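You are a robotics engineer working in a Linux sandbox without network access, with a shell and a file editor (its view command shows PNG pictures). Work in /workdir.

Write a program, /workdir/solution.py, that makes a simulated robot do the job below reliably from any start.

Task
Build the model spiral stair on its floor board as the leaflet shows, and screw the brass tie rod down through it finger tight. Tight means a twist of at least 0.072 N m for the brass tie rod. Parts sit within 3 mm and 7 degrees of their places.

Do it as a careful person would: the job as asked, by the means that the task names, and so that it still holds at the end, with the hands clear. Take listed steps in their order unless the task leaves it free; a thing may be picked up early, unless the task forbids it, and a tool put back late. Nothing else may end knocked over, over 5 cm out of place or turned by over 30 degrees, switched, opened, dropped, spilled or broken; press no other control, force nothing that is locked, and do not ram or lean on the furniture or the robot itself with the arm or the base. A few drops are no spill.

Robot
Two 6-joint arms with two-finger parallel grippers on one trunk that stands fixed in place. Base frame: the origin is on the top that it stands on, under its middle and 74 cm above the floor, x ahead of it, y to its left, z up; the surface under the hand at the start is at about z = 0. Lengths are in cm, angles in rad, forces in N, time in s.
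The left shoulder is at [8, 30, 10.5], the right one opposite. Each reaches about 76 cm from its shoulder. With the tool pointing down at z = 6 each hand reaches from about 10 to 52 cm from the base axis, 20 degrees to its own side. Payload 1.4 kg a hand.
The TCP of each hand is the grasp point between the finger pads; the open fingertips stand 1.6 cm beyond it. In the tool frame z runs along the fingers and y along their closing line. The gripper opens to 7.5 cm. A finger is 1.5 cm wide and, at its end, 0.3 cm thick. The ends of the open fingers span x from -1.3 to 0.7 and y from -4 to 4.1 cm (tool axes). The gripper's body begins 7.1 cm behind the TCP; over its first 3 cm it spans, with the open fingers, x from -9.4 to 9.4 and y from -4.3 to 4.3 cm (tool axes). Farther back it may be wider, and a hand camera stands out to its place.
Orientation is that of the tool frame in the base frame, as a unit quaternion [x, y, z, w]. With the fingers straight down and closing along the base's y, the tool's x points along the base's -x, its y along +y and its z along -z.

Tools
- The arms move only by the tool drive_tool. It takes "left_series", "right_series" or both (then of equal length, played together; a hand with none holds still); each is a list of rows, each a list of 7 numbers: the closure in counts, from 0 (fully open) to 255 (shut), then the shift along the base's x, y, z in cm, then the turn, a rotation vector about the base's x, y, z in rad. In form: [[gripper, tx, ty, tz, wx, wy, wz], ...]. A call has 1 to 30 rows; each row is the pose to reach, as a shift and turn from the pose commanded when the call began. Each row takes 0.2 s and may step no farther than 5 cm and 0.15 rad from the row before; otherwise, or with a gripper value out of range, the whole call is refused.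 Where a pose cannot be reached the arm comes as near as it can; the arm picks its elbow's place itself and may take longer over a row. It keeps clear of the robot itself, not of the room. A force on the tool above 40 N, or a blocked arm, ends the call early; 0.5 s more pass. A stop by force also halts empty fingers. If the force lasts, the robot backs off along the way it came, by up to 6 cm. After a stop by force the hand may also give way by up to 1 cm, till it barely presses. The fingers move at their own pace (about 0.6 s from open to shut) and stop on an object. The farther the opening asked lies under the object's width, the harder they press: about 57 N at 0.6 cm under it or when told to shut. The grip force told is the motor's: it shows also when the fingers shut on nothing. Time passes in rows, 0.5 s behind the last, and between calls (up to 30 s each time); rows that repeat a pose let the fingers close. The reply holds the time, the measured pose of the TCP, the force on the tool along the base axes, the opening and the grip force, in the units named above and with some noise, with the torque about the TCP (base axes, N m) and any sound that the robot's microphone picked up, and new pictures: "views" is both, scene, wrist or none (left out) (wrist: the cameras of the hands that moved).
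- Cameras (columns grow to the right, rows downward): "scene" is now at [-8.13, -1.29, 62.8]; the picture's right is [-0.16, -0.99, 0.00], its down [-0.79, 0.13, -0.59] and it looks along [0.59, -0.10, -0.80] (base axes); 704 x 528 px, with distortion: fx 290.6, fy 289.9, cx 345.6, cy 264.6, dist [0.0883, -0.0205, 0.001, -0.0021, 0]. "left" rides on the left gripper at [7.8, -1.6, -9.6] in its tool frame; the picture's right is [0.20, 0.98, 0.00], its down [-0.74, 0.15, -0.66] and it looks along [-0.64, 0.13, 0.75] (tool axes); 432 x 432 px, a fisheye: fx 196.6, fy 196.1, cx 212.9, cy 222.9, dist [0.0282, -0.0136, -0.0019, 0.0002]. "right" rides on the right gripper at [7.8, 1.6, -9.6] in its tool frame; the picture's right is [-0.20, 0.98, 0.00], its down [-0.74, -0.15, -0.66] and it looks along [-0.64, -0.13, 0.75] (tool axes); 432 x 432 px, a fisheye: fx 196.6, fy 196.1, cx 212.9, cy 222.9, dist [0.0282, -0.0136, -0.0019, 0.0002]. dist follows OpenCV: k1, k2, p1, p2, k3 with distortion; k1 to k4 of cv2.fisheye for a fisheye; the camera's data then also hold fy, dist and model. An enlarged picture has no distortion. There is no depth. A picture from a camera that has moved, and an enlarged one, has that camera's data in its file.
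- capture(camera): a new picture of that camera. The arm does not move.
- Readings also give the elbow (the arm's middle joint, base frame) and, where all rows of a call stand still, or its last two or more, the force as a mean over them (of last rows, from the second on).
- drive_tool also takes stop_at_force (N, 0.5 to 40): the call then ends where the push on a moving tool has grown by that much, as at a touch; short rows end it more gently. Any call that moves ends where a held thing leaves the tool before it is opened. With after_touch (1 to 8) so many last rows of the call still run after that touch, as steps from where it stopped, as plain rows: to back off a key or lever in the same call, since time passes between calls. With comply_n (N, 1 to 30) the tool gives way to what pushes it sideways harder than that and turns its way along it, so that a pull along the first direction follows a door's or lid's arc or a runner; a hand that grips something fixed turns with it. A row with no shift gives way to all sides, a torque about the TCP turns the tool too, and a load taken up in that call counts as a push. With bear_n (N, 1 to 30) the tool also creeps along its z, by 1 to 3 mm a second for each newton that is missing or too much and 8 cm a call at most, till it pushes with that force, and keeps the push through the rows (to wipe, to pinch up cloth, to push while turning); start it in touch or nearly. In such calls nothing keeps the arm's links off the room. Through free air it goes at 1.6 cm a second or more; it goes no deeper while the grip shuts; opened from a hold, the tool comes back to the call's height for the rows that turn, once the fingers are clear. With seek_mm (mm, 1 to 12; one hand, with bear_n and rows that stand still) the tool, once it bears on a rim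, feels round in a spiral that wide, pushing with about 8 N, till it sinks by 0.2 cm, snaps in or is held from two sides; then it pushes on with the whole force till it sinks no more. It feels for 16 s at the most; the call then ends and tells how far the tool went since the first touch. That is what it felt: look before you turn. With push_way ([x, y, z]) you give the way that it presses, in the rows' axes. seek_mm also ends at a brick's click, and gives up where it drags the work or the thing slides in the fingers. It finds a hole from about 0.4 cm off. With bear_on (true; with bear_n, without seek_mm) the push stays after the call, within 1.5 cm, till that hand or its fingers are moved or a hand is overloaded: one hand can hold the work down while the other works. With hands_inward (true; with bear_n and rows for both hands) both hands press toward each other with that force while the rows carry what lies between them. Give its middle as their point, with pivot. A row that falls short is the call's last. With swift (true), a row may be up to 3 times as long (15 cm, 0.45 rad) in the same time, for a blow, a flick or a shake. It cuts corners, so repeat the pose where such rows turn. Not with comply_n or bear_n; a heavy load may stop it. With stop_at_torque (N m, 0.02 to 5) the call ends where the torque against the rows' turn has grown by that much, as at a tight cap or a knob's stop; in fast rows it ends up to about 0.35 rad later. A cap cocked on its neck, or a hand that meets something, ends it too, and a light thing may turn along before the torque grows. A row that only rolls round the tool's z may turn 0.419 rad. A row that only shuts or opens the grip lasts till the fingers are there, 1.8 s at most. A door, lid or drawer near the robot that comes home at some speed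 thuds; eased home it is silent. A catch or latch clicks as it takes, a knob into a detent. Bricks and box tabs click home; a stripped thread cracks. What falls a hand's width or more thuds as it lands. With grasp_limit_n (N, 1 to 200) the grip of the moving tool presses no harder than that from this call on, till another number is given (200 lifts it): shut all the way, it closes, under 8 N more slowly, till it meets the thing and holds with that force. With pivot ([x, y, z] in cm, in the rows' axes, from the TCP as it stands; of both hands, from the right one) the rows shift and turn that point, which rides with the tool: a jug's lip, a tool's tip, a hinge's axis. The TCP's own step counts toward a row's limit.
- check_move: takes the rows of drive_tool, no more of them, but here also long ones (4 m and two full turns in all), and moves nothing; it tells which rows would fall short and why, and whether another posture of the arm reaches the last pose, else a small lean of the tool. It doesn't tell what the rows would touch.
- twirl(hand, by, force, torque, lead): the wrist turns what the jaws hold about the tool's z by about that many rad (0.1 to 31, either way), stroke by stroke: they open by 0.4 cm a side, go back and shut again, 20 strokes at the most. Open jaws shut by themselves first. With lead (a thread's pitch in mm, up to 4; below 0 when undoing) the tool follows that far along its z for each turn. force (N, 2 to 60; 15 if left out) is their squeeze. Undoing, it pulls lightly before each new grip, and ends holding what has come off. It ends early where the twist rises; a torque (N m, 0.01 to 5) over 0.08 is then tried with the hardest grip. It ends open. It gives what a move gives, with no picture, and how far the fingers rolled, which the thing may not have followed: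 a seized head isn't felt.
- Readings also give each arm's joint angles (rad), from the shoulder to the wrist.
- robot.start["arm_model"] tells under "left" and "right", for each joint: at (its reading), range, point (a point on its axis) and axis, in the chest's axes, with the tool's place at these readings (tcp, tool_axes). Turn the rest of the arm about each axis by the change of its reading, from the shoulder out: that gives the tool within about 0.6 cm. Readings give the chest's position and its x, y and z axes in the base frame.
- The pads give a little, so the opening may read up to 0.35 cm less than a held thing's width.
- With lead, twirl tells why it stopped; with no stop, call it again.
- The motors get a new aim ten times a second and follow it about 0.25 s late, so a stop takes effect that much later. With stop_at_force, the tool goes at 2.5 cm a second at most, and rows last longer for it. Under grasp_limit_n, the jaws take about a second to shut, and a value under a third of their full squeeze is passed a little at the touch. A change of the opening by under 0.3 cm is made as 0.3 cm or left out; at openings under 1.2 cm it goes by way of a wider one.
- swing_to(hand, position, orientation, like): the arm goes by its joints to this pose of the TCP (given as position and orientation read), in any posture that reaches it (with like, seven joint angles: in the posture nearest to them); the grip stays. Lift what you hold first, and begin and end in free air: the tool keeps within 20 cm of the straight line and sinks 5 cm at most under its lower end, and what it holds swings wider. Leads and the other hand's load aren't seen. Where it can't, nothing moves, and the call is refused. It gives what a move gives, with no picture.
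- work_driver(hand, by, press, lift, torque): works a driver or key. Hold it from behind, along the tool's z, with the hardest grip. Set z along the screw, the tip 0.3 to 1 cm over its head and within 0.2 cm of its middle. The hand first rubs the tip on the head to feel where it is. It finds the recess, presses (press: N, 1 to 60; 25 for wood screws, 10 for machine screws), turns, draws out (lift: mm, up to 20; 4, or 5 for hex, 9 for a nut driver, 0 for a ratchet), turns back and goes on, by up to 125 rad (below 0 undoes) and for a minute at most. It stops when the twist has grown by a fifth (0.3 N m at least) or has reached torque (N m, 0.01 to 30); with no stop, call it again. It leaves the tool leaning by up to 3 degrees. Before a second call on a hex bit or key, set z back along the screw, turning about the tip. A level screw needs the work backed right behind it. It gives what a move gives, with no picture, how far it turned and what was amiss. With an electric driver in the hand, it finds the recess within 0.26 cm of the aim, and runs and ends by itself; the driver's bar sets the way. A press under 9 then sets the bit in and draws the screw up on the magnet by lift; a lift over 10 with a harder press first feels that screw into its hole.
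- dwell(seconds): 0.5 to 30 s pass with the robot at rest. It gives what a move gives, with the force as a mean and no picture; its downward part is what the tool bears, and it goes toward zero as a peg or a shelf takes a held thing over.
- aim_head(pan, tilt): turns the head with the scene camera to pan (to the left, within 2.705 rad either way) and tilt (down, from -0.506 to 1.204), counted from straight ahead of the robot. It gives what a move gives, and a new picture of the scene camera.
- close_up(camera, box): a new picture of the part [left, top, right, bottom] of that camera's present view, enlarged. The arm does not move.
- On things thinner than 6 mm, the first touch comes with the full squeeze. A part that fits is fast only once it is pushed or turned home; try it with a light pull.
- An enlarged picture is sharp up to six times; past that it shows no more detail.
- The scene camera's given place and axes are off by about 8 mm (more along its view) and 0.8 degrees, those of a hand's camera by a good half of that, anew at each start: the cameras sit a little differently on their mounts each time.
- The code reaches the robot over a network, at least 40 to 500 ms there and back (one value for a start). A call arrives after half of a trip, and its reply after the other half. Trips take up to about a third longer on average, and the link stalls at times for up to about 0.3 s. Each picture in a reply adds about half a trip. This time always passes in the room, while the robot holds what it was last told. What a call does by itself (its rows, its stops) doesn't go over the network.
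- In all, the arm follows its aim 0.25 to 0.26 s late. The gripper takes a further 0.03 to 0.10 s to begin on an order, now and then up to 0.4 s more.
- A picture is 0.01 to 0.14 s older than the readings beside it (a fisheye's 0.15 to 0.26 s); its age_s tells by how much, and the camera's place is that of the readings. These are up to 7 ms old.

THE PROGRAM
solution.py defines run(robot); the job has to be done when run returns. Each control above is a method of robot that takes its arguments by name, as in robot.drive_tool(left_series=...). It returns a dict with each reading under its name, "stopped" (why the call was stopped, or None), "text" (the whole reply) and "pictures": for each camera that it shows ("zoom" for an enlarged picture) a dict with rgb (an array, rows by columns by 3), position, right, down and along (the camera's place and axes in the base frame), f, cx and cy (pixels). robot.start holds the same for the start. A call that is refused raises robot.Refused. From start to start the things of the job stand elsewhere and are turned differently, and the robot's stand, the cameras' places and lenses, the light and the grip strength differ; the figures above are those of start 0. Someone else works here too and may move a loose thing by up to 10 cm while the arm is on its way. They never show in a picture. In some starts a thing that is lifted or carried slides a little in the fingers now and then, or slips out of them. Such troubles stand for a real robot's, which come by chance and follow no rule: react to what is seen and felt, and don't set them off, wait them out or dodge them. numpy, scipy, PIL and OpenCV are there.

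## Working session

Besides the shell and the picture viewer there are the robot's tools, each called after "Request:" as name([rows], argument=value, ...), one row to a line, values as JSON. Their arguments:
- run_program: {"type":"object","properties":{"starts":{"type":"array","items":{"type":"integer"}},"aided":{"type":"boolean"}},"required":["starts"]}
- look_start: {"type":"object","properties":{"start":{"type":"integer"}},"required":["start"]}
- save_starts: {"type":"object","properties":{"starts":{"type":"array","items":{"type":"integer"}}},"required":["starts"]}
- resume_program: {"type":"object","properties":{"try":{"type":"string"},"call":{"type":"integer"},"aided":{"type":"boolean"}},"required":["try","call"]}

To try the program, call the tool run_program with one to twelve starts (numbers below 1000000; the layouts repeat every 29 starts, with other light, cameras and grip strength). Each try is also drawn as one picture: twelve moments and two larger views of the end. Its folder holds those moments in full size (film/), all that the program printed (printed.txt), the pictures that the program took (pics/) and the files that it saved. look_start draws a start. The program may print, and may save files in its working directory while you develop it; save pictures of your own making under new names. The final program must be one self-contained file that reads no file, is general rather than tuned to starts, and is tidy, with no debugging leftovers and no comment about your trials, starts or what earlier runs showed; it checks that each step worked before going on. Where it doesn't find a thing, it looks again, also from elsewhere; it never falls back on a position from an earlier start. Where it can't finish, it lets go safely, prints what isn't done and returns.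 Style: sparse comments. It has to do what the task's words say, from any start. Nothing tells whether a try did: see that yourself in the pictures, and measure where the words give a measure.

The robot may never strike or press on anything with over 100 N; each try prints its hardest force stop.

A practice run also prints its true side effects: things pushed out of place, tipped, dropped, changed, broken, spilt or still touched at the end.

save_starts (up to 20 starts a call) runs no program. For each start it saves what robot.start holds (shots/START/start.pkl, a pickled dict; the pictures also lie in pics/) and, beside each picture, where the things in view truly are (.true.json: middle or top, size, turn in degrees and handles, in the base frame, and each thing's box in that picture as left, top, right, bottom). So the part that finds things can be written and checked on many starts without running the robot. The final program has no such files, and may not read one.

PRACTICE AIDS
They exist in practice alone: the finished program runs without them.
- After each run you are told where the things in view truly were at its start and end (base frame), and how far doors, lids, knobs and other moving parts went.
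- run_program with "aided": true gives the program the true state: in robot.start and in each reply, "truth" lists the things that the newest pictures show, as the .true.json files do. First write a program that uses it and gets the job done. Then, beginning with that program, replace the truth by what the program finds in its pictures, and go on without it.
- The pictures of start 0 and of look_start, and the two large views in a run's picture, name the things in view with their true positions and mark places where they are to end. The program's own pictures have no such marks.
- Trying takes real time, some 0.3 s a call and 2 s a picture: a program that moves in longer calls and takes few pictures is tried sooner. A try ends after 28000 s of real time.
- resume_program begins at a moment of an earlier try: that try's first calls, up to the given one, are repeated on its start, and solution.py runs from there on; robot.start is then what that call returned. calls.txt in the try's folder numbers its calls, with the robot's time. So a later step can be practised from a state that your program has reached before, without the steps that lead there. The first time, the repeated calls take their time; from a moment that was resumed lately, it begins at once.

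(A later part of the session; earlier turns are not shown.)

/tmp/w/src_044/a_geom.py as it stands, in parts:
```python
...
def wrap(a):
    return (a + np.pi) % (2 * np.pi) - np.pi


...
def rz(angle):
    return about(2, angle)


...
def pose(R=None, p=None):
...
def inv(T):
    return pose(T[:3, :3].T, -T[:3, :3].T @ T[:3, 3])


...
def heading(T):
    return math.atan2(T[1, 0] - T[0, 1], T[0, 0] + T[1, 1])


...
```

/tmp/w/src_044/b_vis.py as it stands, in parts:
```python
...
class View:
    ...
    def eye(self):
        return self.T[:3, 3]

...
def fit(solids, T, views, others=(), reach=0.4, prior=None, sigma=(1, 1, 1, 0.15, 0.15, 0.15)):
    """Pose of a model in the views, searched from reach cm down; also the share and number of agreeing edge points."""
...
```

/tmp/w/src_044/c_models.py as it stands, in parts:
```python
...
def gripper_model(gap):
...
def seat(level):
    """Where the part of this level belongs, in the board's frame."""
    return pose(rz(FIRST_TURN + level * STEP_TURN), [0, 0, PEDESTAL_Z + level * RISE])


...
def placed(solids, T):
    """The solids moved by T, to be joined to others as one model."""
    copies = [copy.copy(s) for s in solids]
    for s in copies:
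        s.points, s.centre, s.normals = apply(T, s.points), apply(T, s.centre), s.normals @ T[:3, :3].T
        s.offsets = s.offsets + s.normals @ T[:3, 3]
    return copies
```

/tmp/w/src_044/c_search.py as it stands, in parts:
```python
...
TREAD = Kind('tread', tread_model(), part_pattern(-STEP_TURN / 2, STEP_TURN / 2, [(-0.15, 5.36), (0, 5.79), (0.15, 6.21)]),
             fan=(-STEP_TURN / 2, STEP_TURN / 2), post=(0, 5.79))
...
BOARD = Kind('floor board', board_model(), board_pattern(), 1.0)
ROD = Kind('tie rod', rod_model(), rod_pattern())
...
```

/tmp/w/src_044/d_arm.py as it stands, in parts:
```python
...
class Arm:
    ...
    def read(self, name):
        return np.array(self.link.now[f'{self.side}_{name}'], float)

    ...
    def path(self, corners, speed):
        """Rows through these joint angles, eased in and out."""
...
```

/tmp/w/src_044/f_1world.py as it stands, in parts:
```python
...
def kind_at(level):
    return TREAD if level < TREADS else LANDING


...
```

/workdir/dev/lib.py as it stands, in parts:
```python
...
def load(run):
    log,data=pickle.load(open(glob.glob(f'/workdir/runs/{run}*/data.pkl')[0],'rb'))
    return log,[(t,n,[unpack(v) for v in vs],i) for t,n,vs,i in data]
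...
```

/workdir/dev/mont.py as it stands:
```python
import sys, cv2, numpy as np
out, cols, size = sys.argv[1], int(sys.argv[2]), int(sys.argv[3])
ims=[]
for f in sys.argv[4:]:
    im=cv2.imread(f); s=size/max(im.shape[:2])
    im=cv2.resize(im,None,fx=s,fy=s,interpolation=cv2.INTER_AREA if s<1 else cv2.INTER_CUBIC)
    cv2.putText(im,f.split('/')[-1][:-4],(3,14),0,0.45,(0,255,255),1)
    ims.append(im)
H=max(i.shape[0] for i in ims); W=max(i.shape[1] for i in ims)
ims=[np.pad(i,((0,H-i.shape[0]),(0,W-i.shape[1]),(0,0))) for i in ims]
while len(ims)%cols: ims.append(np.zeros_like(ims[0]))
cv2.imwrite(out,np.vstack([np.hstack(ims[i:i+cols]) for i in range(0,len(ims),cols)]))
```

View /tmp/w/m.png

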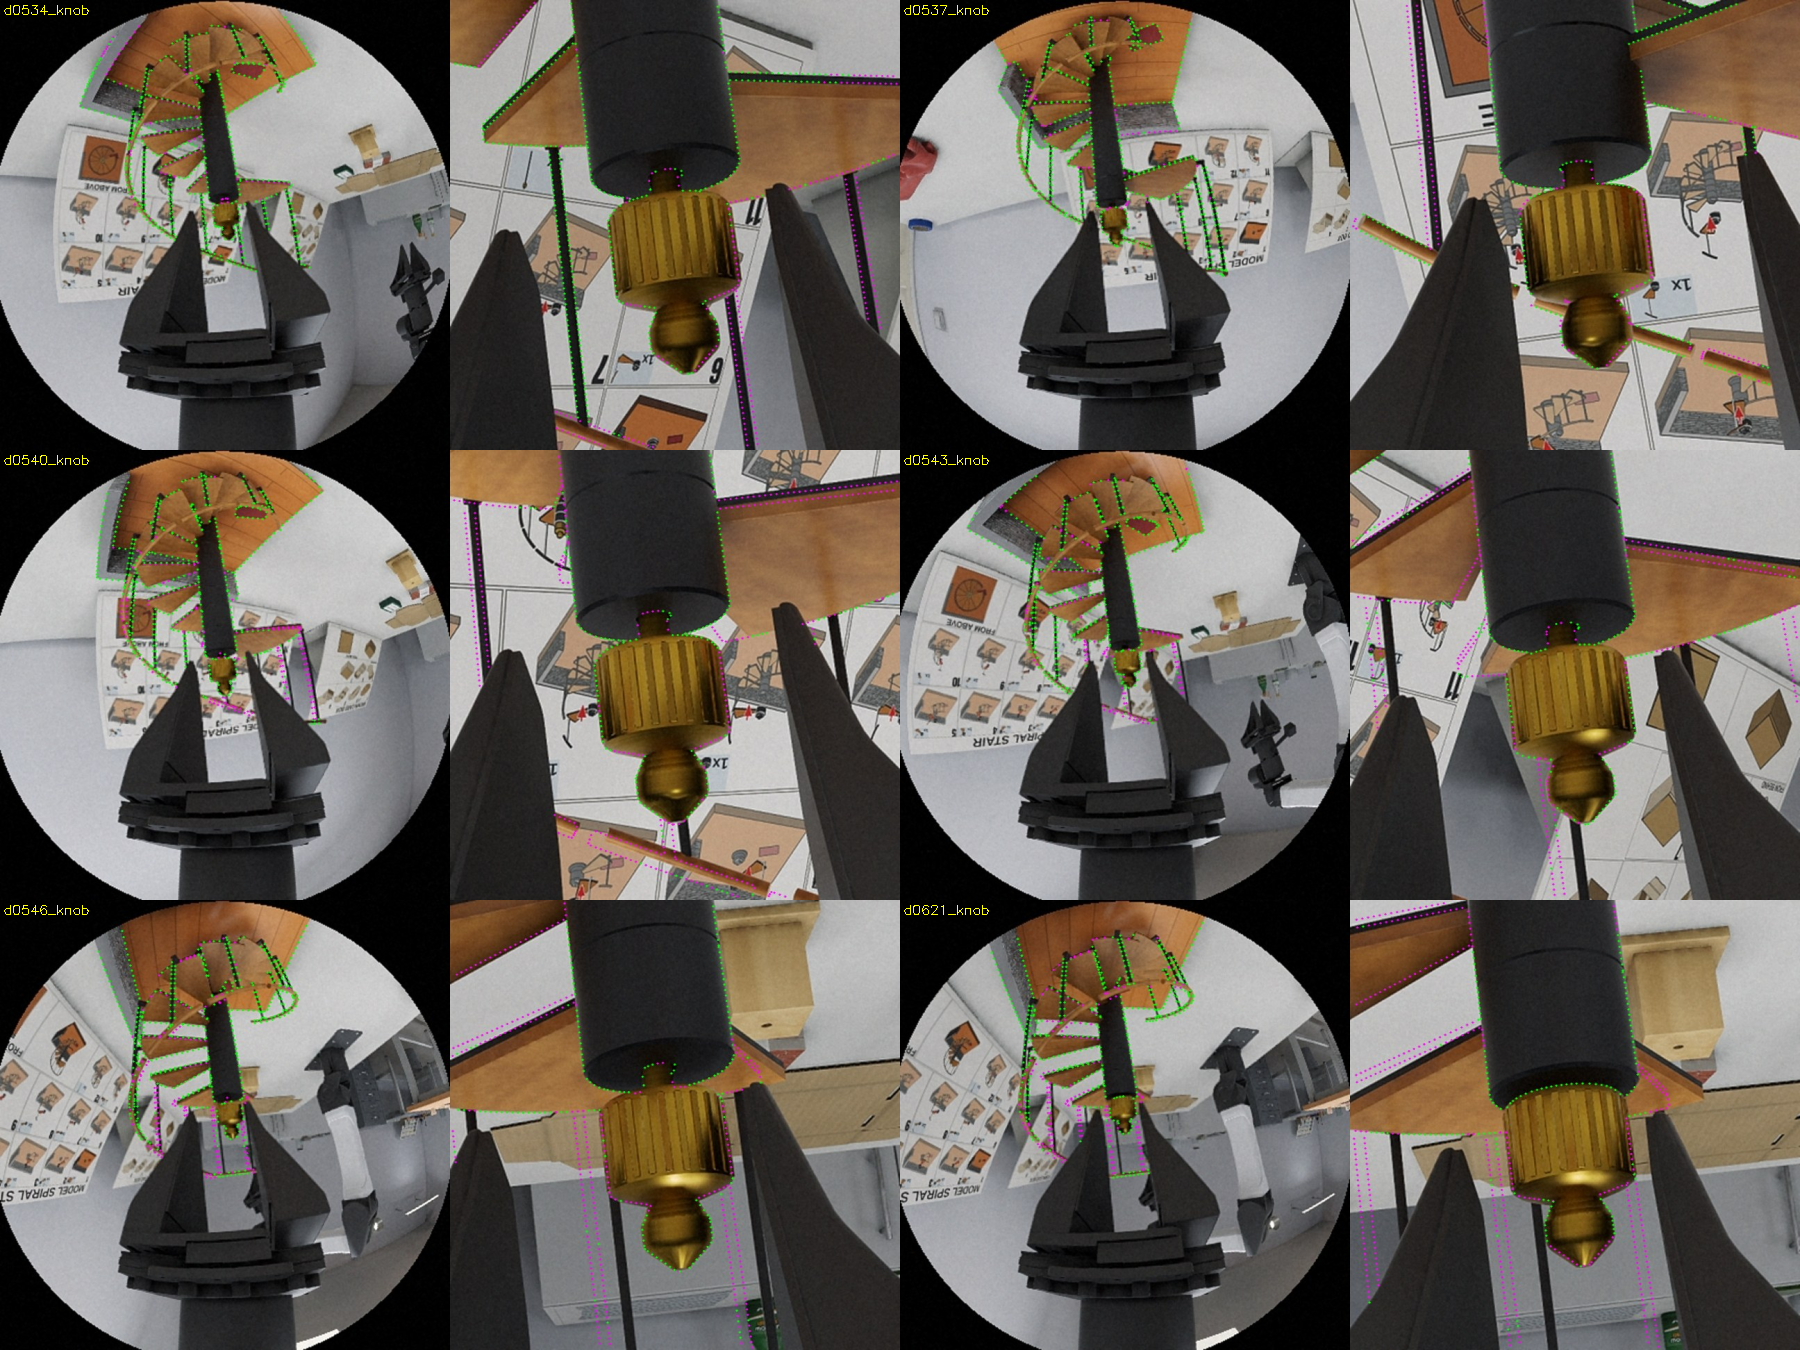

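```bash
cd /workdir; awk -F'[][ ]' '$2>=760' runs/044_start125/log.txt | cut -c1-190 | head -50; grep "turn plan" runs/044_start*/log.txt | cut -c1-120; python3 dev/mont.py /tmp/w/m.png 2 900 runs/044_start125/d07{73,79,85,92}_knob.jpg
```

```text
[761 1195s] sight knob [ 0.02 -0.    0.11] in hand [0.24 0.09 1.57] 0.88 0.872 innov [ 0.79 -0.33  0.18  0.04  0.05 -0.16]
[761 1195s]     settle [-0.96 -0.59 -0.9  -0.09 -0.19  0.28]
[763 1207s] STROKE 100 gap 0.107 grip 1.44 33.6 stopped False M [0.   0.11 0.08] [] [] []
[767 1212s] sight knob [ 0.01 -0.    0.09] in hand [0.27 0.07 1.52] 0.898 0.863 innov [ 0.2   0.33 -0.01 -0.08 -0.07 -0.15]
[767 1212s]     settle [-0.71 -1.12 -0.51  0.1  -0.12  0.24]
[769 1225s] STROKE 100 gap 0.087 grip 1.44 33.4 stopped False M [-0.01  0.    0.06] [] [] []
[773 1230s] sight knob [ 0.01 -0.    0.07] in hand [0.24 0.15 1.53] 0.88 0.809 innov [ 0.11  0.18  0.19  0.07  0.02 -0.05]
[773 1230s]     settle [-1.49 -0.79 -0.5  -0.14 -0.17  0.29]
[775 1241s] STROKE 100 gap 0.068 grip 1.47 37.5 stopped False M [ 0.18  0.01 -0.02] [] [] []
[779 1247s] sight knob [-0.  -0.   0.2] in hand [0.17 0.06 1.52] 0.781 0.584 innov [ 0.24 -0.39  1.13  0.06 -0.06  0.21]
[779 1247s]     settle [-0.61 -0.17 -0.91 -0.15 -0.15 -0.01]
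[781 1257s] STROKE 100 gap 0.124 grip 1.44 32.8 stopped False M [0.04 0.01 0.03] [] [] []
[785 1263s] sight knob [ 0.01 -0.   -0.  ] in hand [0.25 0.15 1.55] 0.598 0.785 innov [ 0.34 -0.12 -1.34  0.07  0.25 -0.37]
[785 1263s]     settle [-1.61 -0.72 -0.18 -0.08 -0.47  0.74]
[786 1266s]       pulse [ 0.    0.    0.    7.99 -3.34 -9.7 ] got [ 1.69  0.65 -0.11  8.44 -0.3  -6.39] slack [ 0.    0.    0.   18.49 17.63 16.84]
[786 1266s]     settle [ 0.05 -0.01  0.25  0.21 -0.75  0.31]
[788 1276s] STROKE 100 gap 0.05 grip 1.44 35.8 stopped False M [0.05 0.11 0.02] [] [] []
[792 1281s] sight knob [ 0.01 -0.   -0.  ] in hand [0.36 0.07 1.66] 0.596 0.745 innov [-0.27  0.26  0.27 -0.11 -0.1   0.21]
[792 1281s]     settle [-0.73 -1.43 -1.99 -0.09 -0.1   0.05]
[793 1284s]       pulse [0.   0.   7.21 0.   3.85 0.  ] got [-0.17  0.19  5.64  0.26  5.79  0.31] slack [ 0.    0.   16.2   0.   16.23  0.  ]
[793 1284s]     settle [-0.57 -0.03 -0.29  0.37 -0.2   0.16]
[795 1290s] STOPPED stopped in row 9 (right hand): the torque grew by the amount asked; the commanded pose is now the measured one
[796 1291s] STROKE 39 gap 0.013 grip 1.44 35.1 stopped True M [ 0.03  0.03 -0.01] [] [] []
[800 1294s] sight knob [0.01 0.   0.01] in hand [0.37 0.27 1.42] 0.636 0.735 innov [ 0.74  0.14 -0.11 -0.11  0.1  -0.2 ]
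[800 1294s]     settle [-2.69 -2.4  -0.08 -0.17 -0.11  0.28]
[801 1298s]       pulse [ 0.    0.    0.   14.53  0.   -5.17] got [ 0.98 -0.39  0.72  2.16  0.35 -6.44] slack [ 0.    0.    0.   18.22  0.   18.83]
[801 1298s]     settle [-2.27 -2.19  0.07 -0.07 -0.07 -0.1 ]
[802 1299s]       pulse [ 0.    0.    0.   11.89  1.68  0.  ] got [ 1.32  0.29 -0.6   1.51 -0.09  0.04] slack [ 0.    0.    0.   24.22 15.07  0.  ]
[802 1299s]     settle [-1.8  -2.39  0.04 -0.03 -0.13 -0.18]
[803 1300s]       pulse [ 0.    0.    0.   10.89  4.09  0.  ] got [-0.56  0.04 -0.39  1.2   1.15 -0.33] slack [ 0.    0.    0.   28.   18.07  0.  ]
[805 1303s] STOPPED stopped in row 4 (right hand): the torque grew by the amount asked; the commanded pose is now the measured one
[806 1304s] STROKE 14 gap 0.007 grip 1.44 36.0 stopped True M [0.   0.09 0.01] [] [] []
[808 1308s] STATE 0808
[809 1310s] route right 1 [[22.0, -54.0, 25.0]]
runs/044_start116/log.txt:[533 685s] turn plan -3.244 right 0.7 [100.   0.]
runs/044_start117/log.txt:[525 657s] turn plan -2.299 right 0.7 [100.   0.]
runs/044_start118/log.txt:[546 673s] turn plan -4.059 right 0.5 [100.   0.]
runs/044_start119/log.txt:[549 685s] turn plan -3.841 right 0.4 [ 90. -10.]
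runs/044_start120/log.txt:[602 782s] turn plan -3.476 left 0.45 [ 20. -80.]
runs/044_start121/log.txt:[566 686s] turn plan -1.861 right 0.6 [90. 10.]
runs/044_start122/log.txt:[535 651s] turn plan -4.577 left 0.4 [ 20. -80.]
runs/044_start124/log.txt:[570 801s] turn plan -3.4 right 0.5 [100.   0.]
runs/044_start125/log.txt:[628 865s] turn plan -4.024 right 0.4 [ 90. -10.]
runs/044_start126/log.txt:[526 799s] turn plan -2.391 left 0.4 [  0. -90.]
runs/044_start127/log.txt:[563 923s] turn plan -2.662 right 0.6 [90.  0.]
```

View /tmp/w/m.png

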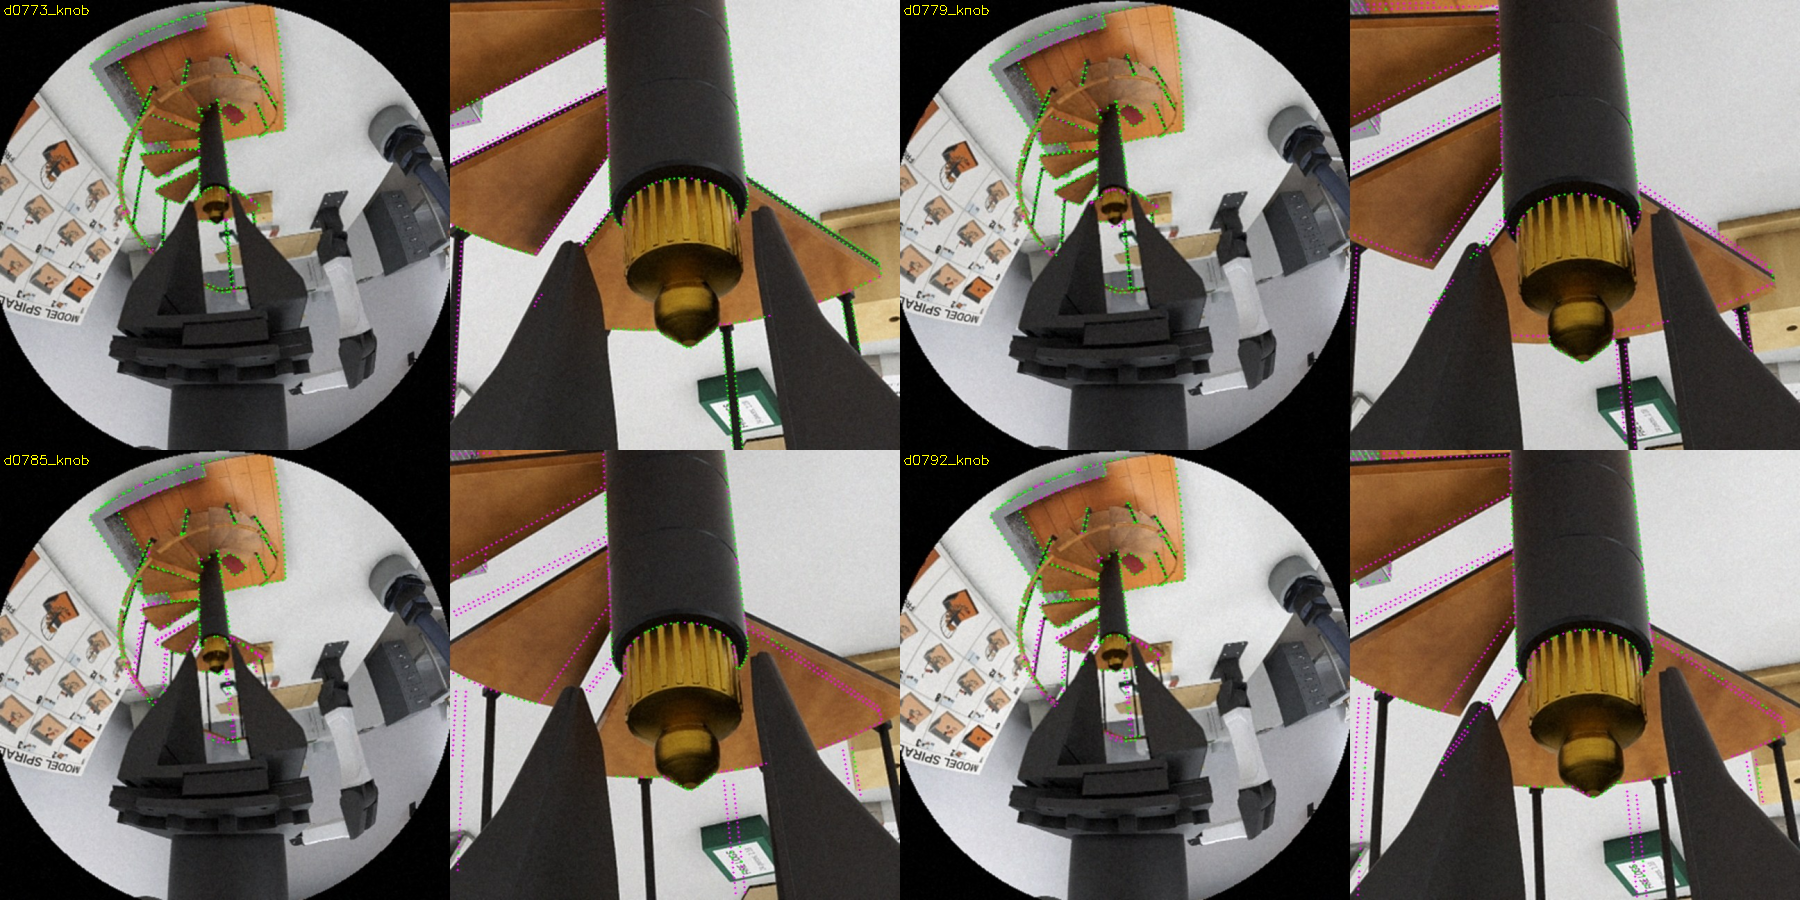

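```bash
cd /workdir; nproc; cat > dev/an56.py <<'E'
exec(open('/workdir/dev/lib.py').read())
import sys
from multiprocessing import Pool
def twist(v, B, gap, L):
    hid=[(gripper_model(round(gap,1)),np.eye(4)),(ROD.solids,L)]
    low=BOARD.solids+[s for k in range(4) for s in placed(TREAD.solids,seat(k))]
    up=[s for k in range(4,10) for s in placed(kind_at(k).solids,seat(k))]
    B2,sh,_=fit(low,B,[v],hid+[(up,B)],0.3,sigma=(0.1,0.1,0.1,0.01,0.01,0.05))
    k=9
    rest=BOARD.solids+[s for j in range(10) if j!=k for s in placed(kind_at(j).solids,seat(j))]
    best=max((fit(kind_at(k).solids,B@seat(k)@pose(rz(t)),[v],hid+[(rest,B)],0.25,sigma=(0.03,0.03,0.03,0.003,0.003,0.1)) for t in (-0.1,-0.05,0,0.05,0.1)),key=lambda f:f[2])
    return np.degrees(wrap(heading(inv(B2@seat(k))@best[0])))
def one(run):
    log,data=load(run)
    tw=[twist(vs[0],i['B'],i['gap'],i['L']) for t,n,vs,i in data if t=='knob']
    return run+' '+' '.join(f'{t:.0f}'+(' |' if j==5 else '') for j,t in enumerate(tw))
runs=sorted(os.path.basename(r) for p in sys.argv[1:] for r in glob.glob(f'/workdir/runs/{p}_start*'))
with Pool(4) as p:
    for r in p.imap(one,runs): print(r,flush=True)
E
OMP_NUM_THREADS=1 OPENBLAS_NUM_THREADS=1 timeout 560 python3 dev/an56.py 034 037 041 044
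```

```text
2
034_start12 
034_start15 -1 -0 -1 -0 0 -1 | -1 -1 0 -1 -1 -1 0 0 0 -1 0 -1 -1 -1 -1 -1 -1 -2 -2
034_start16 
034_start18 -0 -0 -1 -1 -0 -0 | 0 -0 0 0 -0 0 -1 -1 -1 -1 -5 -5
037_start19 -0 -0 -0 1 -1 0 | -1 -1 -1 -0 -0 -0 -0 -1 -0 0 -0 -0 -0 -2 -3
037_start20 1 1 0 1 1 -0 | -0 1 -0 1 -0 -0 -0 -0 -0 -0 1 -0 -0 -0 -2 -2
037_start21 -1 -1 -1 -0 -1 -0 | -1 -1 -1 -1 -1 -1 -1 0 -1 -1 -1 -1 -1 -1 -3 -3
037_start22 0 -1 -0 0 0 -0 | -0 -0 0 0 -0 -0 0 -0 -0 0 -0 -0 0 0 -2
037_start23 
037_start24 -1 -1 -1 -1 -0 -1 | -1 -0 -0 -0 -0 -0 -0 -0 -0 -0 -1 -2
037_start25 -0 -2 -1 -1 -1 -0 | -1 1 1 0 1 1 1 0 -1
037_start26 
037_start27 1 1 -0 1 -0 -1 | -1 -1 -1 -1 -0 -0 -1 -0 -1 -2
037_start28 -0 -1 -0 -0 -0 -2 | -2 -1 1 -1 0 -1 -0 1 -0 1 2 2 4 2 2
041_start100 2 2 2 2 2 2 | 3 4 3 4 3 3 3 3 3 3 3 3 3 3 2 2
041_start101 0 1 1 2 0 0 | 1 0 0 0 0 0 0 0 0 0 0 -0 -3 -3
041_start102 -1 1 0 1 0 1 | 0 1 1 0 0 1 0 0 1 1 1 1 0 1 1 -1 -3
041_start103 -0 1 0 1 1 -1 | -1 -0 -1 -1 -1 -1 -1 -1 -1 -1 -1 -1 -1 -1 -1 -4 -4
041_start104 -3 -3 -1 -2 -2 -2 | -2 -3 -3 -3 -2 0 2 3 2 2
041_start105 
041_start106 -1 -0 -0 0 -1 -1 | -0 -0 0 0 -1 0 -0 -1 0 -0 0 0 -0 0 -2 -2
041_start107 -2 -1 -1 -1 -0 -1 | -1 -1 -1 -1 -1 -1 -1 -1 -1 -3 -3
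041_start108 -1 0 0 0 -0 1 | 1 1 -0 1 -0 1 -0 -0 -0 1 -0 1 0 0 -0
041_start109 -1 -1 -0 -0 0 -0 | -0 -0 -0 -1 -0 -0 -0 -0 -0 -1 -0 -0 -0 -0 -2 -2
041_start23 0 -1 -0 -0 -1 -0 | -0 -0 -0 -0 -0 1 1 0 0 -0 -1 -1
041_start26 -0 0 0 0 -0 0 | 0 -0 -0 -0 -0 -0 -0 -0 -0 -0 -0 -1 -1 -2 -2
044_start116 -1 0 0 0 -1 -0 | -0 -0 0 0 -0 -1 0 -1 -0 0 0 0 0 0 -2 -3
044_start117 -2 -0 -0 5 4 5 | 5 5 7 7 7 7 7 7 7 7 5 6
044_start118 -0 1 1 1 -0 -0 | 0 0 2 2 0 2 0 0 2 2 0 -1 0
044_start119 1 1 -0 0 -1 -1 | -1 -1 -1 -0 -0 -1 -0 -1 0 0 -0 0 -1 4 3 1 1
044_start120 -0 -0 -0 -0 -1 -1 | 0 -0 1 1 -0 -0 -0 -0 1 -1
044_start121 0 0 0 0 0 -0 | 1 1 -0 1 -0 1 -1 1 -0 1 1 -1 -2 -2
044_start122 1 0 1 0 1 1 | 0 0 1 0 0 1 1 0 1 1 1 0 -2 -3 -3 -3 -3
044_start123 
044_start124 1 -0 1 2 0 1 | 0 1 1 1 1 0 1 1 1 0 1 1 1 2 2 -1 -0
044_start125 0 1 -0 1 -1 0 | 0 0 1 -0 0 -0 1 -0 -0 0 0 8 6 5
044_start126 1 1 1 1 1 -0 | -0 0 0 -0 0 -0 -1 -0 -0 0 -1 -1
044_start127 -0 -1 -0 -0 -0 -2 | 1 0 -1 -1 -1 -1 -0 -1 0 -1 -1 -2 -3 -2
```

```bash
cd /workdir; sed -n 1,42p runs/044_start123/log.txt | cut -c1-150; python3 dev/mont.py /tmp/w/m.png 3 640 runs/044_start123/pics/000_scene.png runs/044_start123/pics/016_scene.png runs/044_start123/pics/02{0,1,2,3}_zoom.png
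```

```text
[1 0s] mount left [ 0.06 -0.22  0.23  0.12  0.13 -0.06] 0.959
[5 4s] mount left [-0.01  0.07  0.04 -0.03  0.23 -0.08] 0.769
[7 9s] mount right [-0.05  0.13 -0.33 -0.14  0.15  0.08] 0.975
[11 13s] mount right [ 0.11  0.03 -0.2  -0.17  0.22  0.11] 0.808
[15 20s]    detect floor board 1.0 [ 30.27 -12.12   0.61  -0.95  -0.02   0.09] 0.987 1280
[15 20s] floor board [ 30.27 -12.12   0.61  -0.95  -0.02   0.09] 1.987
[16 20s] stack level 0 [ 3.52 -1.18  0.   -0.   -0.01  6.24] 0.151 30
[16 20s] leaflet 0.909 [46.77 -1.12  0.    0.    0.    0.  ]
[17 20s]    detect rod in its stand 0.869 [ 20.95  18.78   0.01 178.37  -1.19   0.43] 0.713 268
[17 20s] rod in its stand [ 20.95  18.78   0.01 178.37  -1.19   0.43] 1.581
[23 20s]    detect tread 0.951 [ 20.   -36.07  -0.02 -61.17   0.3   -0.29] 0.994 172
[23 20s]    detect tread 0.935 [ 26.15 -30.46   0.1   98.49   0.14   0.1 ] 0.978 182
[23 20s]    detect landing 0.618 [ 26.09 -30.42  -0.02  91.98  -0.02   0.43] 0.313 80
[23 20s]    detect landing 0.568 [  20.07  -36.12   -0.09 -106.41   -0.68   -0.81] 0.346 80
[23 20s]    detect tread 0.98 [ 22.97   2.47  -0.16 109.16  -0.06   0.16] 0.98 239
[23 20s]    detect tread 0.899 [  15.99  -20.75    0.02 -160.12    0.07    0.1 ] 0.984 245
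[23 20s]    detect tread 0.676 [13.4  -5.23 -0.19 85.04 -0.29  0.11] 0.959 231
[23 20s]    detect tread 0.479 [  9.92 -12.62   0.08 171.47   0.05  -0.12] 0.967 237
[23 20s]    detect landing 0.602 [ 23.01   2.48  -0.22 109.1   -0.17   0.01] 0.495 163
[23 20s]    detect landing 0.581 [ 15.82 -20.55  -0.18 175.23  -0.07   0.69] 0.323 101
[23 20s]    detect tread 0.602 [ 22.96   2.47  -0.15 109.2    0.05   0.06] 0.983 227
[23 20s]    detect landing 0.516 [22.94  2.48 -0.07 87.89 -0.31  0.18] 0.343 115
[23 20s]    detect tread 0.931 [ 26.18 -30.5    0.01  98.42   0.17   0.07] 0.992 234
[23 20s]    detect tread 0.843 [ 46.8  -27.17  -0.09 170.26  -0.07  -0.06] 0.857 178
[23 20s]    detect landing 0.976 [ 46.8  -27.17  -0.1  170.28  -0.05  -0.01] 0.983 351
[23 20s]    detect landing 0.629 [ 26.19 -30.52  -0.02  53.43   0.58   0.34] 0.374 122
[23 20s]    detect landing 0.468 [ 42.04 -31.08  -0.02  45.3   -0.2   -0.79] 0.272 77
[23 20s]    detect tread 0.854 [ 46.86 -27.21  -0.14 170.29  -0.07  -0.08] 0.867 218
[23 20s]    detect tread 0.66 [ 52.59  -6.11   0.09 148.53  -0.07  -0.43] 0.371 93
[23 20s]    detect tread 0.571 [  53.28   -2.85   -0.01 -156.22    0.82   -0.47] 0.427 109
[23 20s]    detect tread 0.415 [50.13 -6.45 -0.1  94.   -0.1  -0.44] 0.2 50
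[23 20s]    detect landing 0.973 [ 46.82 -27.19  -0.11 170.26  -0.02  -0.08] 0.984 443
[23 20s]    detect landing 0.66 [ 54.18  -2.91  -0.01 164.59   0.09  -0.83] 0.323 144
[23 20s]    detect landing 0.619 [ 52.23  -6.3   -0.   105.7    0.69  -0.7 ] 0.25 109
[23 20s]    detect landing 0.457 [ 40.9  -25.55   0.01 -68.36  -0.22   0.24] 0.219 102
[23 20s]    detect landing 0.423 [49.79 -6.4   0.06 64.72  0.06  0.07] 0.171 67
[23 20s]    detect landing 0.409 [47.03 -4.21  0.17 -9.9   0.69 -0.08] 0.316 150
[23 20s]    detect tread 0.966 [30.97  6.07 -0.2  76.63  0.12  0.12] 0.979 291
[23 20s]    detect tread 0.964 [ 36.04  21.42  -0.13 -26.08   0.35   0.09] 0.984 272
[23 20s]    detect landing 0.601 [ 36.34  21.56  -0.52 -30.67  -0.53   0.24] 0.328 160
[23 20s]    detect landing 0.561 [30.73  5.83 -0.01 30.17 -0.04 -0.05] 0.297 147
[23 20s] parts [('t', 23.0, 2.0, 109.0), ('l', 47.0, -27.0, 170.0), ('t', 36.0, 21.0, -26.0), ('t', 20.0, -36.0, -61.0), ('t', 31.0, 6.0, 77.0), ('t',
```

View /tmp/w/m.png

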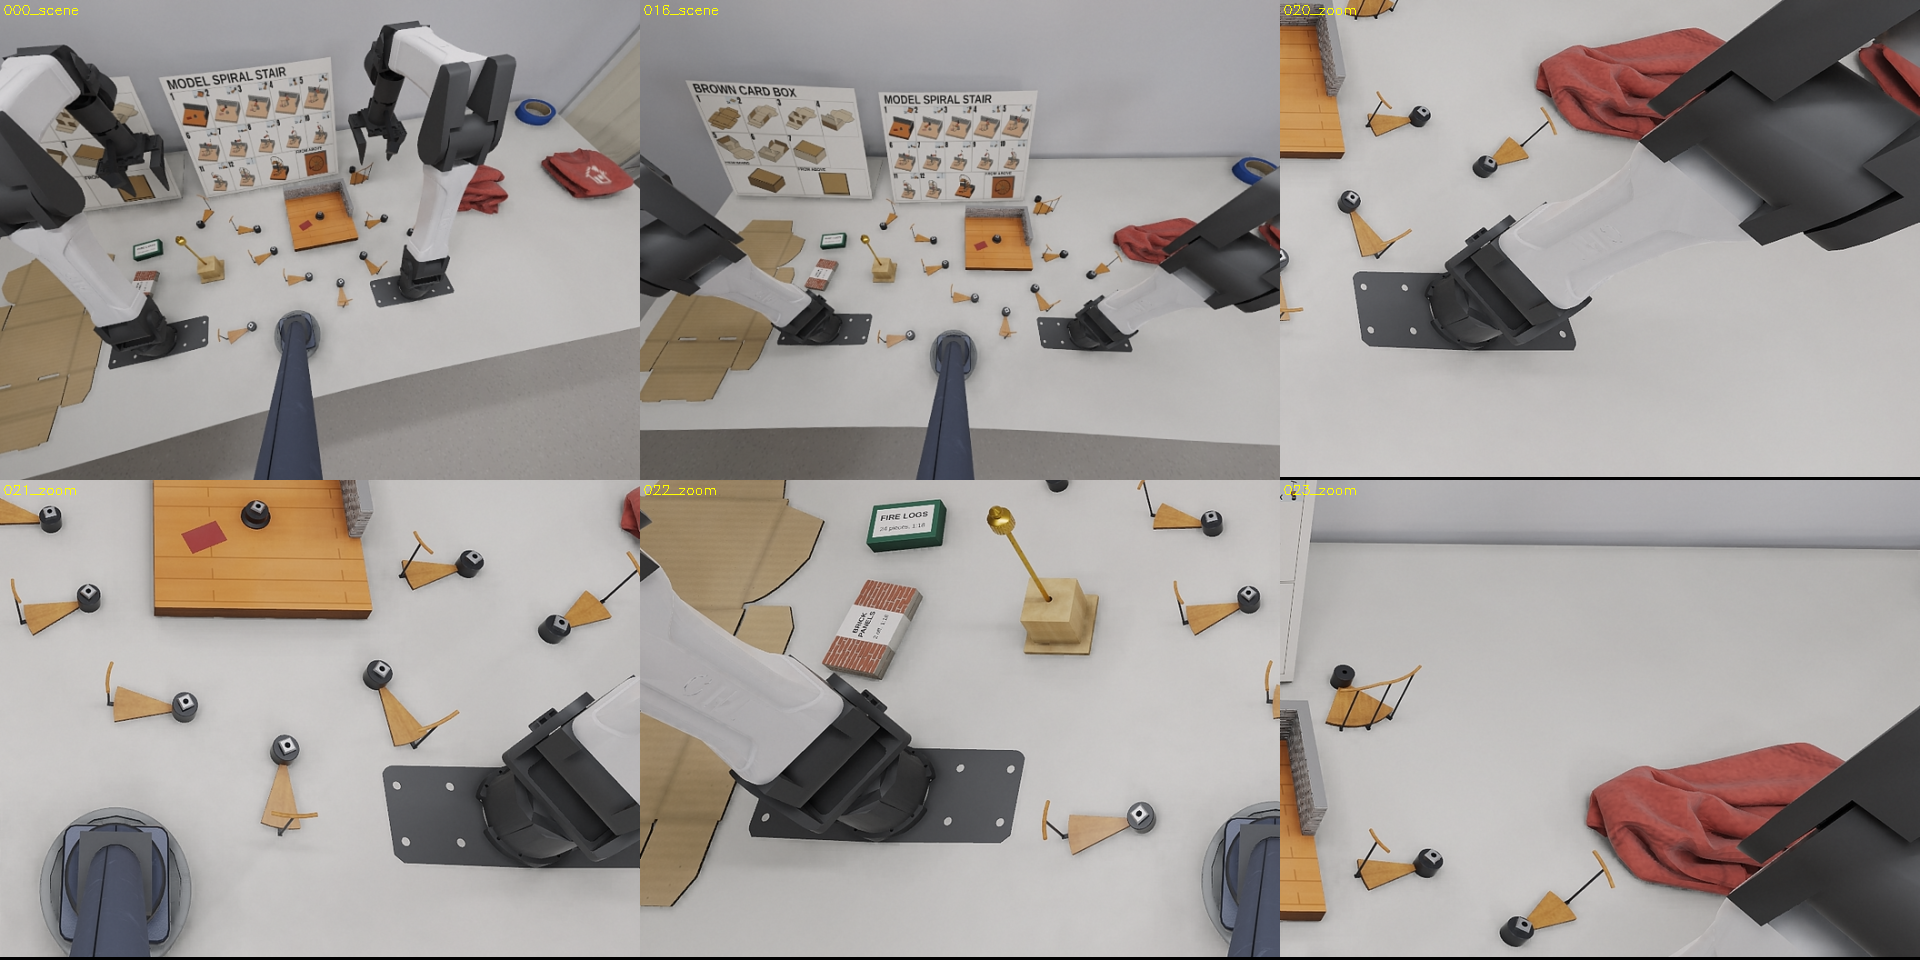

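```bash
cd /workdir; cat src/c_search.py
```

```text
# ---------------------------------------------------------------- finding things on the table

def evidence(view, hiding=()):
    """Maps from -1 to 1 of what each pixel looks like; 0 where something known is in the way."""
    r, g, b = np.moveaxis(cv2.GaussianBlur(view.rgb, (0, 0), 0.6), 2, 0)
    total = r + g + b
    orange = 2 * np.minimum(1.3 * (r - g), g - b) / (total + 40)
    wood = np.clip((orange - 0.13) / 0.08, -1, 1)
    dark = np.minimum(np.clip((250 - total) / 70, -1, 1), -wood)
    red = np.clip(((r - g - 2 * np.abs(g - b)) / (total + 40) - 0.08) / 0.06, -1, 1)
    yellow = np.minimum(np.clip(((g - b - 1.25 * (r - g)) / (total + 40) - 0.005) / 0.02, -1, 1),
                        np.clip(((r - b) / (total + 40) - 0.09) / 0.04, -1, 1))
    uv = np.stack(np.meshgrid(np.arange(view.w), np.arange(view.h)), -1)
    coarse = uv[1::3, 1::3]
    material = cast(hiding, view.eye, view.rays(coarse.reshape(-1, 2)))[1].reshape(coarse.shape[:2])
    table, ground = (view.inside(uv, 1) & (cv2.resize(np.float32(np.isin(material, free)), (view.w, view.h)) > 0.9)
                     for free in ([TABLE], [TABLE, FLOOR, RED]))
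    thin = np.clip(cv2.morphologyEx(total, cv2.MORPH_BLACKHAT, np.ones((7, 7))) / (total + 60) * 3 - 0.6, -0.5, 1)
    maps = {'wood': wood, 'dark': dark, 'red': red, 'yellow': yellow, 'rail': cv2.dilate(wood, np.ones((5, 5)))}
    return {'steel': dark * ground, 'post': cv2.dilate(thin, np.ones((5, 5))) * ground, **{name: m * table for name, m in maps.items()}}


def part_pattern(a0, a1, rail):
    """Groups of a part's points, each with its map and weight."""
    fan = np.linspace(a0 + 0.13, a1 - 0.13, 2 if a1 < 0.5 else 5)
    beside = [polar(r, a + side * 0.6 / r, 0.2) for r in (2.5, 3.7, 5) for a, side in ((a0, -1), (a1, 1))]
    return [('wood', 0.3, [polar(r, a, 0.3) for r in (2.6, 3.8, 5.0) for a in fan]),
            ('dark', 0.3, list(ring(0.7, 0.9, 6))),
            ('wood', -0.2, beside + [polar(6.4, a, 0.2) for a in fan]),
            ('dark', -0.15, list(ring(1.9, 0.6, 8))),
            ('rail', 0.05, [polar(6, a, z) for a, z in rail])]


def board_pattern():
    across = np.linspace(-8, 8, 6)
    return [('wood', 0.3, [[x, y, FLOOR_Z] for x in (-8.2, -4, 4, 7) for y in (-7, -3.5, 0, 8.2)]),
            ('dark', 0.15, list(ring(0.6, 2.7, 6))),
            ('red', 0.15, [polar(r, math.radians(115), FLOOR_Z) for r in (4.2, 5.1, 6)]),
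            ('wood', -0.2, [[-10.2, t, 0.5] for t in across] + [[t, 10.2, 0.5] for t in across]),
            ('wood', -0.2, [[8.5, t, 5] for t in across] + [[t, -8.5, 5] for t in np.linspace(-1, 7, 6)])]


def rack_pattern():
    return [('yellow', 0.2, list(ring(0.3, 16.3, 5))),
            ('rail', 0.15, [[0, 0, z] for z in np.arange(7, 15.5, 1.2)]),
            ('yellow', 0.3, list(ring(1.4, STAND_Z - 0.3, 4, np.pi / 4)) + list(ring(2.3, 0.5, 4, np.pi / 4))),
            ('yellow', -0.35, list(ring(1.7, 16.3, 8)) + list(ring(1.3, 12, 6)) + list(ring(4.2, 0, 8)))]


def rod_pattern():
    """The rod as it shows when it lies on its x side."""
    shaft = np.arange(1, 15, 1.2)
    return [('yellow', 0.3, [[0, y, ROD_SHAFT + z] for y in (-0.3, 0.3) for z in (0.3, 0.9)]),
            ('rail', 0.35, [[0, 0, z] for z in shaft]),
            ('rail', -0.2, [[0, y, z] for y in (-1.3, 1.3) for z in shaft[::2]]),
            ('yellow', -0.15, [[0, y, ROD_SHAFT + z] for y, z in ((-2, 0.6), (2, 0.6), (-1.5, 2.5), (1.5, 2.5), (0, 3.5))])]


def on_leaflet(spots):
    return [[0.447 * up, left, 0.894 * up] for left, up in spots]


def leaflet_pattern():
    """The three strongly coloured drawings on the stair's leaflet, and the paper round them."""
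    return [('wood', 0.35, on_leaflet([(-14.3 + u, 4.6 + v) for u in (-2.6, 0, 2.6) for v in (-2.6, 2.6)])),
            ('wood', 0.2, on_leaflet([(16.3 + u, 20.7 + v) for u, v in ((-1.5, -0.5), (0, -0.7), (2, 0), (1, 2))])),
            ('wood', 0.1, on_leaflet([(-2.5, 2.3), (-0.5, 2.4), (-3.5, 3.5)])),
            ('wood', -0.35, on_leaflet([(-19, 4.6), (-9.6, 4.6), (-14.3, 0), (-14.3, 9.2), (16.3, 25.5), (16.3, 17.8),
                                        (20.7, 21), (3, 3), (-6.5, 3)]))]


def seen_pattern(solids, eye):
    """The pattern of the board with all that stands on it, as it shows from this place in its frame."""
    rng = np.random.default_rng(0)
    aims = np.vstack([rng.uniform([-12, -12, 0], [12, 12, 0], (500, 3)), rng.uniform([-6, -6, 2], [6, 6, TOP], (300, 3))])
    rays = unit(aims - eye)
    depth, material, _ = cast([(solids, np.eye(4))], eye, rays)
    points = np.where(np.isinf(depth)[:, None], aims, eye + rays * np.minimum(depth, 1e3)[:, None])
    groups = [('wood', 0.4, np.isin(material, (FLOOR, WOOD))), ('dark', 0.1, material == BLACK), ('red', 0.05, material == RED),
              ('wood', -0.15, material == WALL), ('wood', -0.3, np.isinf(depth) & (aims[:, 2] == 0))]
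    return [(name, weight, points[chosen][:int(200 * abs(weight))]) for name, weight, chosen in groups if chosen.any()]


class Kind:
    def __init__(self, name, solids, pattern, cell=0.9, fan=None, post=None):
        self.name, self.solids, self.pattern, self.fan, self.post = name, solids, pattern, fan, post
        self.balls = dots(solids, cell)
        self.skin = fan and dots(solids, 0.4)[:, :3]


TREAD = Kind('tread', tread_model(), part_pattern(-STEP_TURN / 2, STEP_TURN / 2, [(-0.15, 5.36), (0, 5.79), (0.15, 6.21)]),
             fan=(-STEP_TURN / 2, STEP_TURN / 2), post=(0, 5.79))
LANDING = Kind('landing', landing_model(), part_pattern(-STEP_TURN / 2, 2 * STEP_TURN, [(0, 5.79), (0.45, 6.55), (0.9, 6.55)]),
               fan=(-STEP_TURN / 2, 2 * STEP_TURN), post=(0.436, 6.55))
BOARD = Kind('floor board', board_model(), board_pattern(), 1.0)
ROD = Kind('tie rod', rod_model(), rod_pattern())
STAND = Kind('rod stand', stand_model(), None)
RACK = Kind('rod in its stand', STAND.solids + placed(ROD.solids, pose(None, ROD_FOOT * UP)), rack_pattern(), 1.6)
LEAFLET = Kind('leaflet', [Solid(np.add(block([0, 0.3], [-21, 21], [0])[:, None], on_leaflet([(0, 0), (0, 29.7)])).reshape(-1, 3), TABLE)],
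               leaflet_pattern(), 2.0)


def search(pattern, view, maps, low, high, rest=np.eye(4), cell=0.3, turns=60, most=12):
    """Best poses, with their scores, of a thing that rests on the table between two corners."""
    groups = [(name, weight / len(points), apply(rest, points)) for name, weight, points in pattern]
    pad = int(max(np.linalg.norm(points[:, :2], axis=1).max() for _, _, points in groups) / cell) + 2
    nx, ny = (np.subtract(high, low) / cell).astype(int) + 1
    x, y = np.meshgrid(low[0] + np.arange(-pad, nx + pad) * cell, low[1] + np.arange(-pad, ny + pad) * cell, indexing='ij')
    layers = {}
    best, best_turn = np.full((nx, ny), -9, np.float32), np.zeros((nx, ny))
    for turn in np.arange(turns) * 2 * np.pi / turns:
        score = np.zeros((nx, ny), np.float32)
        for name, weight, points in groups:
            for i, j, k in np.round(points @ rz(turn).T / cell).astype(int):
                if (name, weight, k) not in layers:
                    uv = view.project(np.stack([x, y, np.full(x.shape, k * cell)], -1))
                    layers[name, weight, k] = np.float32(weight) * view.sample(uv, maps[name])
                score += layers[name, weight, k][pad + i:pad + i + nx, pad + j:pad + j + ny]
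        best_turn[score > best] = turn
        best = np.maximum(best, score)
    found = []
    for _ in range(most):
        i, j = np.unravel_index(best.argmax(), best.shape)
        top = np.where(np.hypot(x - x[pad + i, 0], y - y[0, pad + j])[pad:-pad, pad:-pad] < 2, best, -9)
        ii, jj = np.nonzero((top > best[i, j] - 0.02) & (np.abs(wrap(best_turn - best_turn[i, j])) < 0.3))
        turn = np.angle(np.exp(1j * best_turn[ii, jj]).sum())
        found.append((float(best[i, j]), pose(rz(turn), [low[0] + ii.mean() * cell, low[1] + jj.mean() * cell, 0]) @ rest))
        best[top > -9] = -9
    return found


def likeness(kind, R, hubs, view, maps):
    """How much of the picture a part would account for with each of these turns and places of its hub's middle."""
    def mean(name, points):
        return view.sample(view.project(hubs[:, None] + (points - HUB_MIDDLE) @ R.transpose(0, 2, 1)), maps[name]).mean(1)

    plate, rail = np.array(kind.pattern[0][2]), np.array(kind.pattern[-1][2])
    facing = (unit(view.eye - hubs) * R[:, :, 2]).sum(1)
    area = 1.5 + np.abs(facing) * 12 * np.ptp(kind.fan)
    return (area * np.where(facing > 0, mean('wood', plate), mean('steel', plate)) + 2 * mean('rail', rail)
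            + 4 * mean('steel', HUB_MIDDLE + 0.65 * np.vstack([np.eye(3), -np.eye(3)]))
            + 3 * mean('post', np.linspace(polar(6, kind.post[0], 0.8), polar(6, kind.post[0], 5), 6)))


def search_fallen(kind, view, maps, spot, most=8):
    """Likely poses of a part that lies anyhow with its hub or the underside of its plate at this spot."""
    rng, n, kept, tries = np.random.default_rng(0), 6000, 60, 40
    R = Rotation.from_quat(rng.normal(size=(n, 4))).as_matrix()
    hubs = spot - R @ polar(3.5, np.mean(kind.fan), -0.7) * (rng.random((n, 1)) < 0.3)
    best = np.argsort(-likeness(kind, R, hubs, view, maps))[:kept]
    for spread in (0.3, 0.25, 0.18, 0.12, 0.08, 0.05):
        size = spread * (np.arange(kept * tries) % tries > 0)[:, None]
        R = Rotation.from_rotvec(rng.normal(size=(kept * tries, 3)) * size).as_matrix() @ np.repeat(R[best], tries, 0)
        hubs = np.repeat(hubs[best], tries, 0) + rng.normal(size=(kept * tries, 2)) * 1.5 * size @ view.T[:3, :2].T
        score = likeness(kind, R, hubs, view, maps)
        best = score.reshape(kept, tries).argmax(1) + np.arange(kept) * tries
    found = []
    for i in best[np.argsort(-score[best])]:
        if all(np.linalg.norm(T[:3, :3] - R[i]) > 0.35 for T in found):
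            found.append(pose(R[i], hubs[i] - R[i] @ HUB_MIDDLE))
    return found[:most]


def dark_spots(view, maps, low, high, most=4):
    """Places between two corners of the table where something dark and about as large as a hub may lie."""
    x, y = np.meshgrid(np.arange(low[0] - 4, high[0] + 4, 0.25), np.arange(low[1] - 4, high[1] + 4, 0.25))
    places = np.stack([x, y, np.full(x.shape, 1.5)], -1)
    dark = np.maximum(view.sample(view.project(places), maps['steel']), 0)
    blob = cv2.GaussianBlur(dark, (0, 0), 2) - 1.2 * cv2.GaussianBlur(dark, (0, 0), 10)
    peaks = (blob == cv2.dilate(blob, np.ones((13, 13)))) & (blob > 0.3) & ((places[..., :2] > low) & (places[..., :2] < high)).all(-1)
    return places[peaks][np.argsort(-blob[peaks])[:most]]
```

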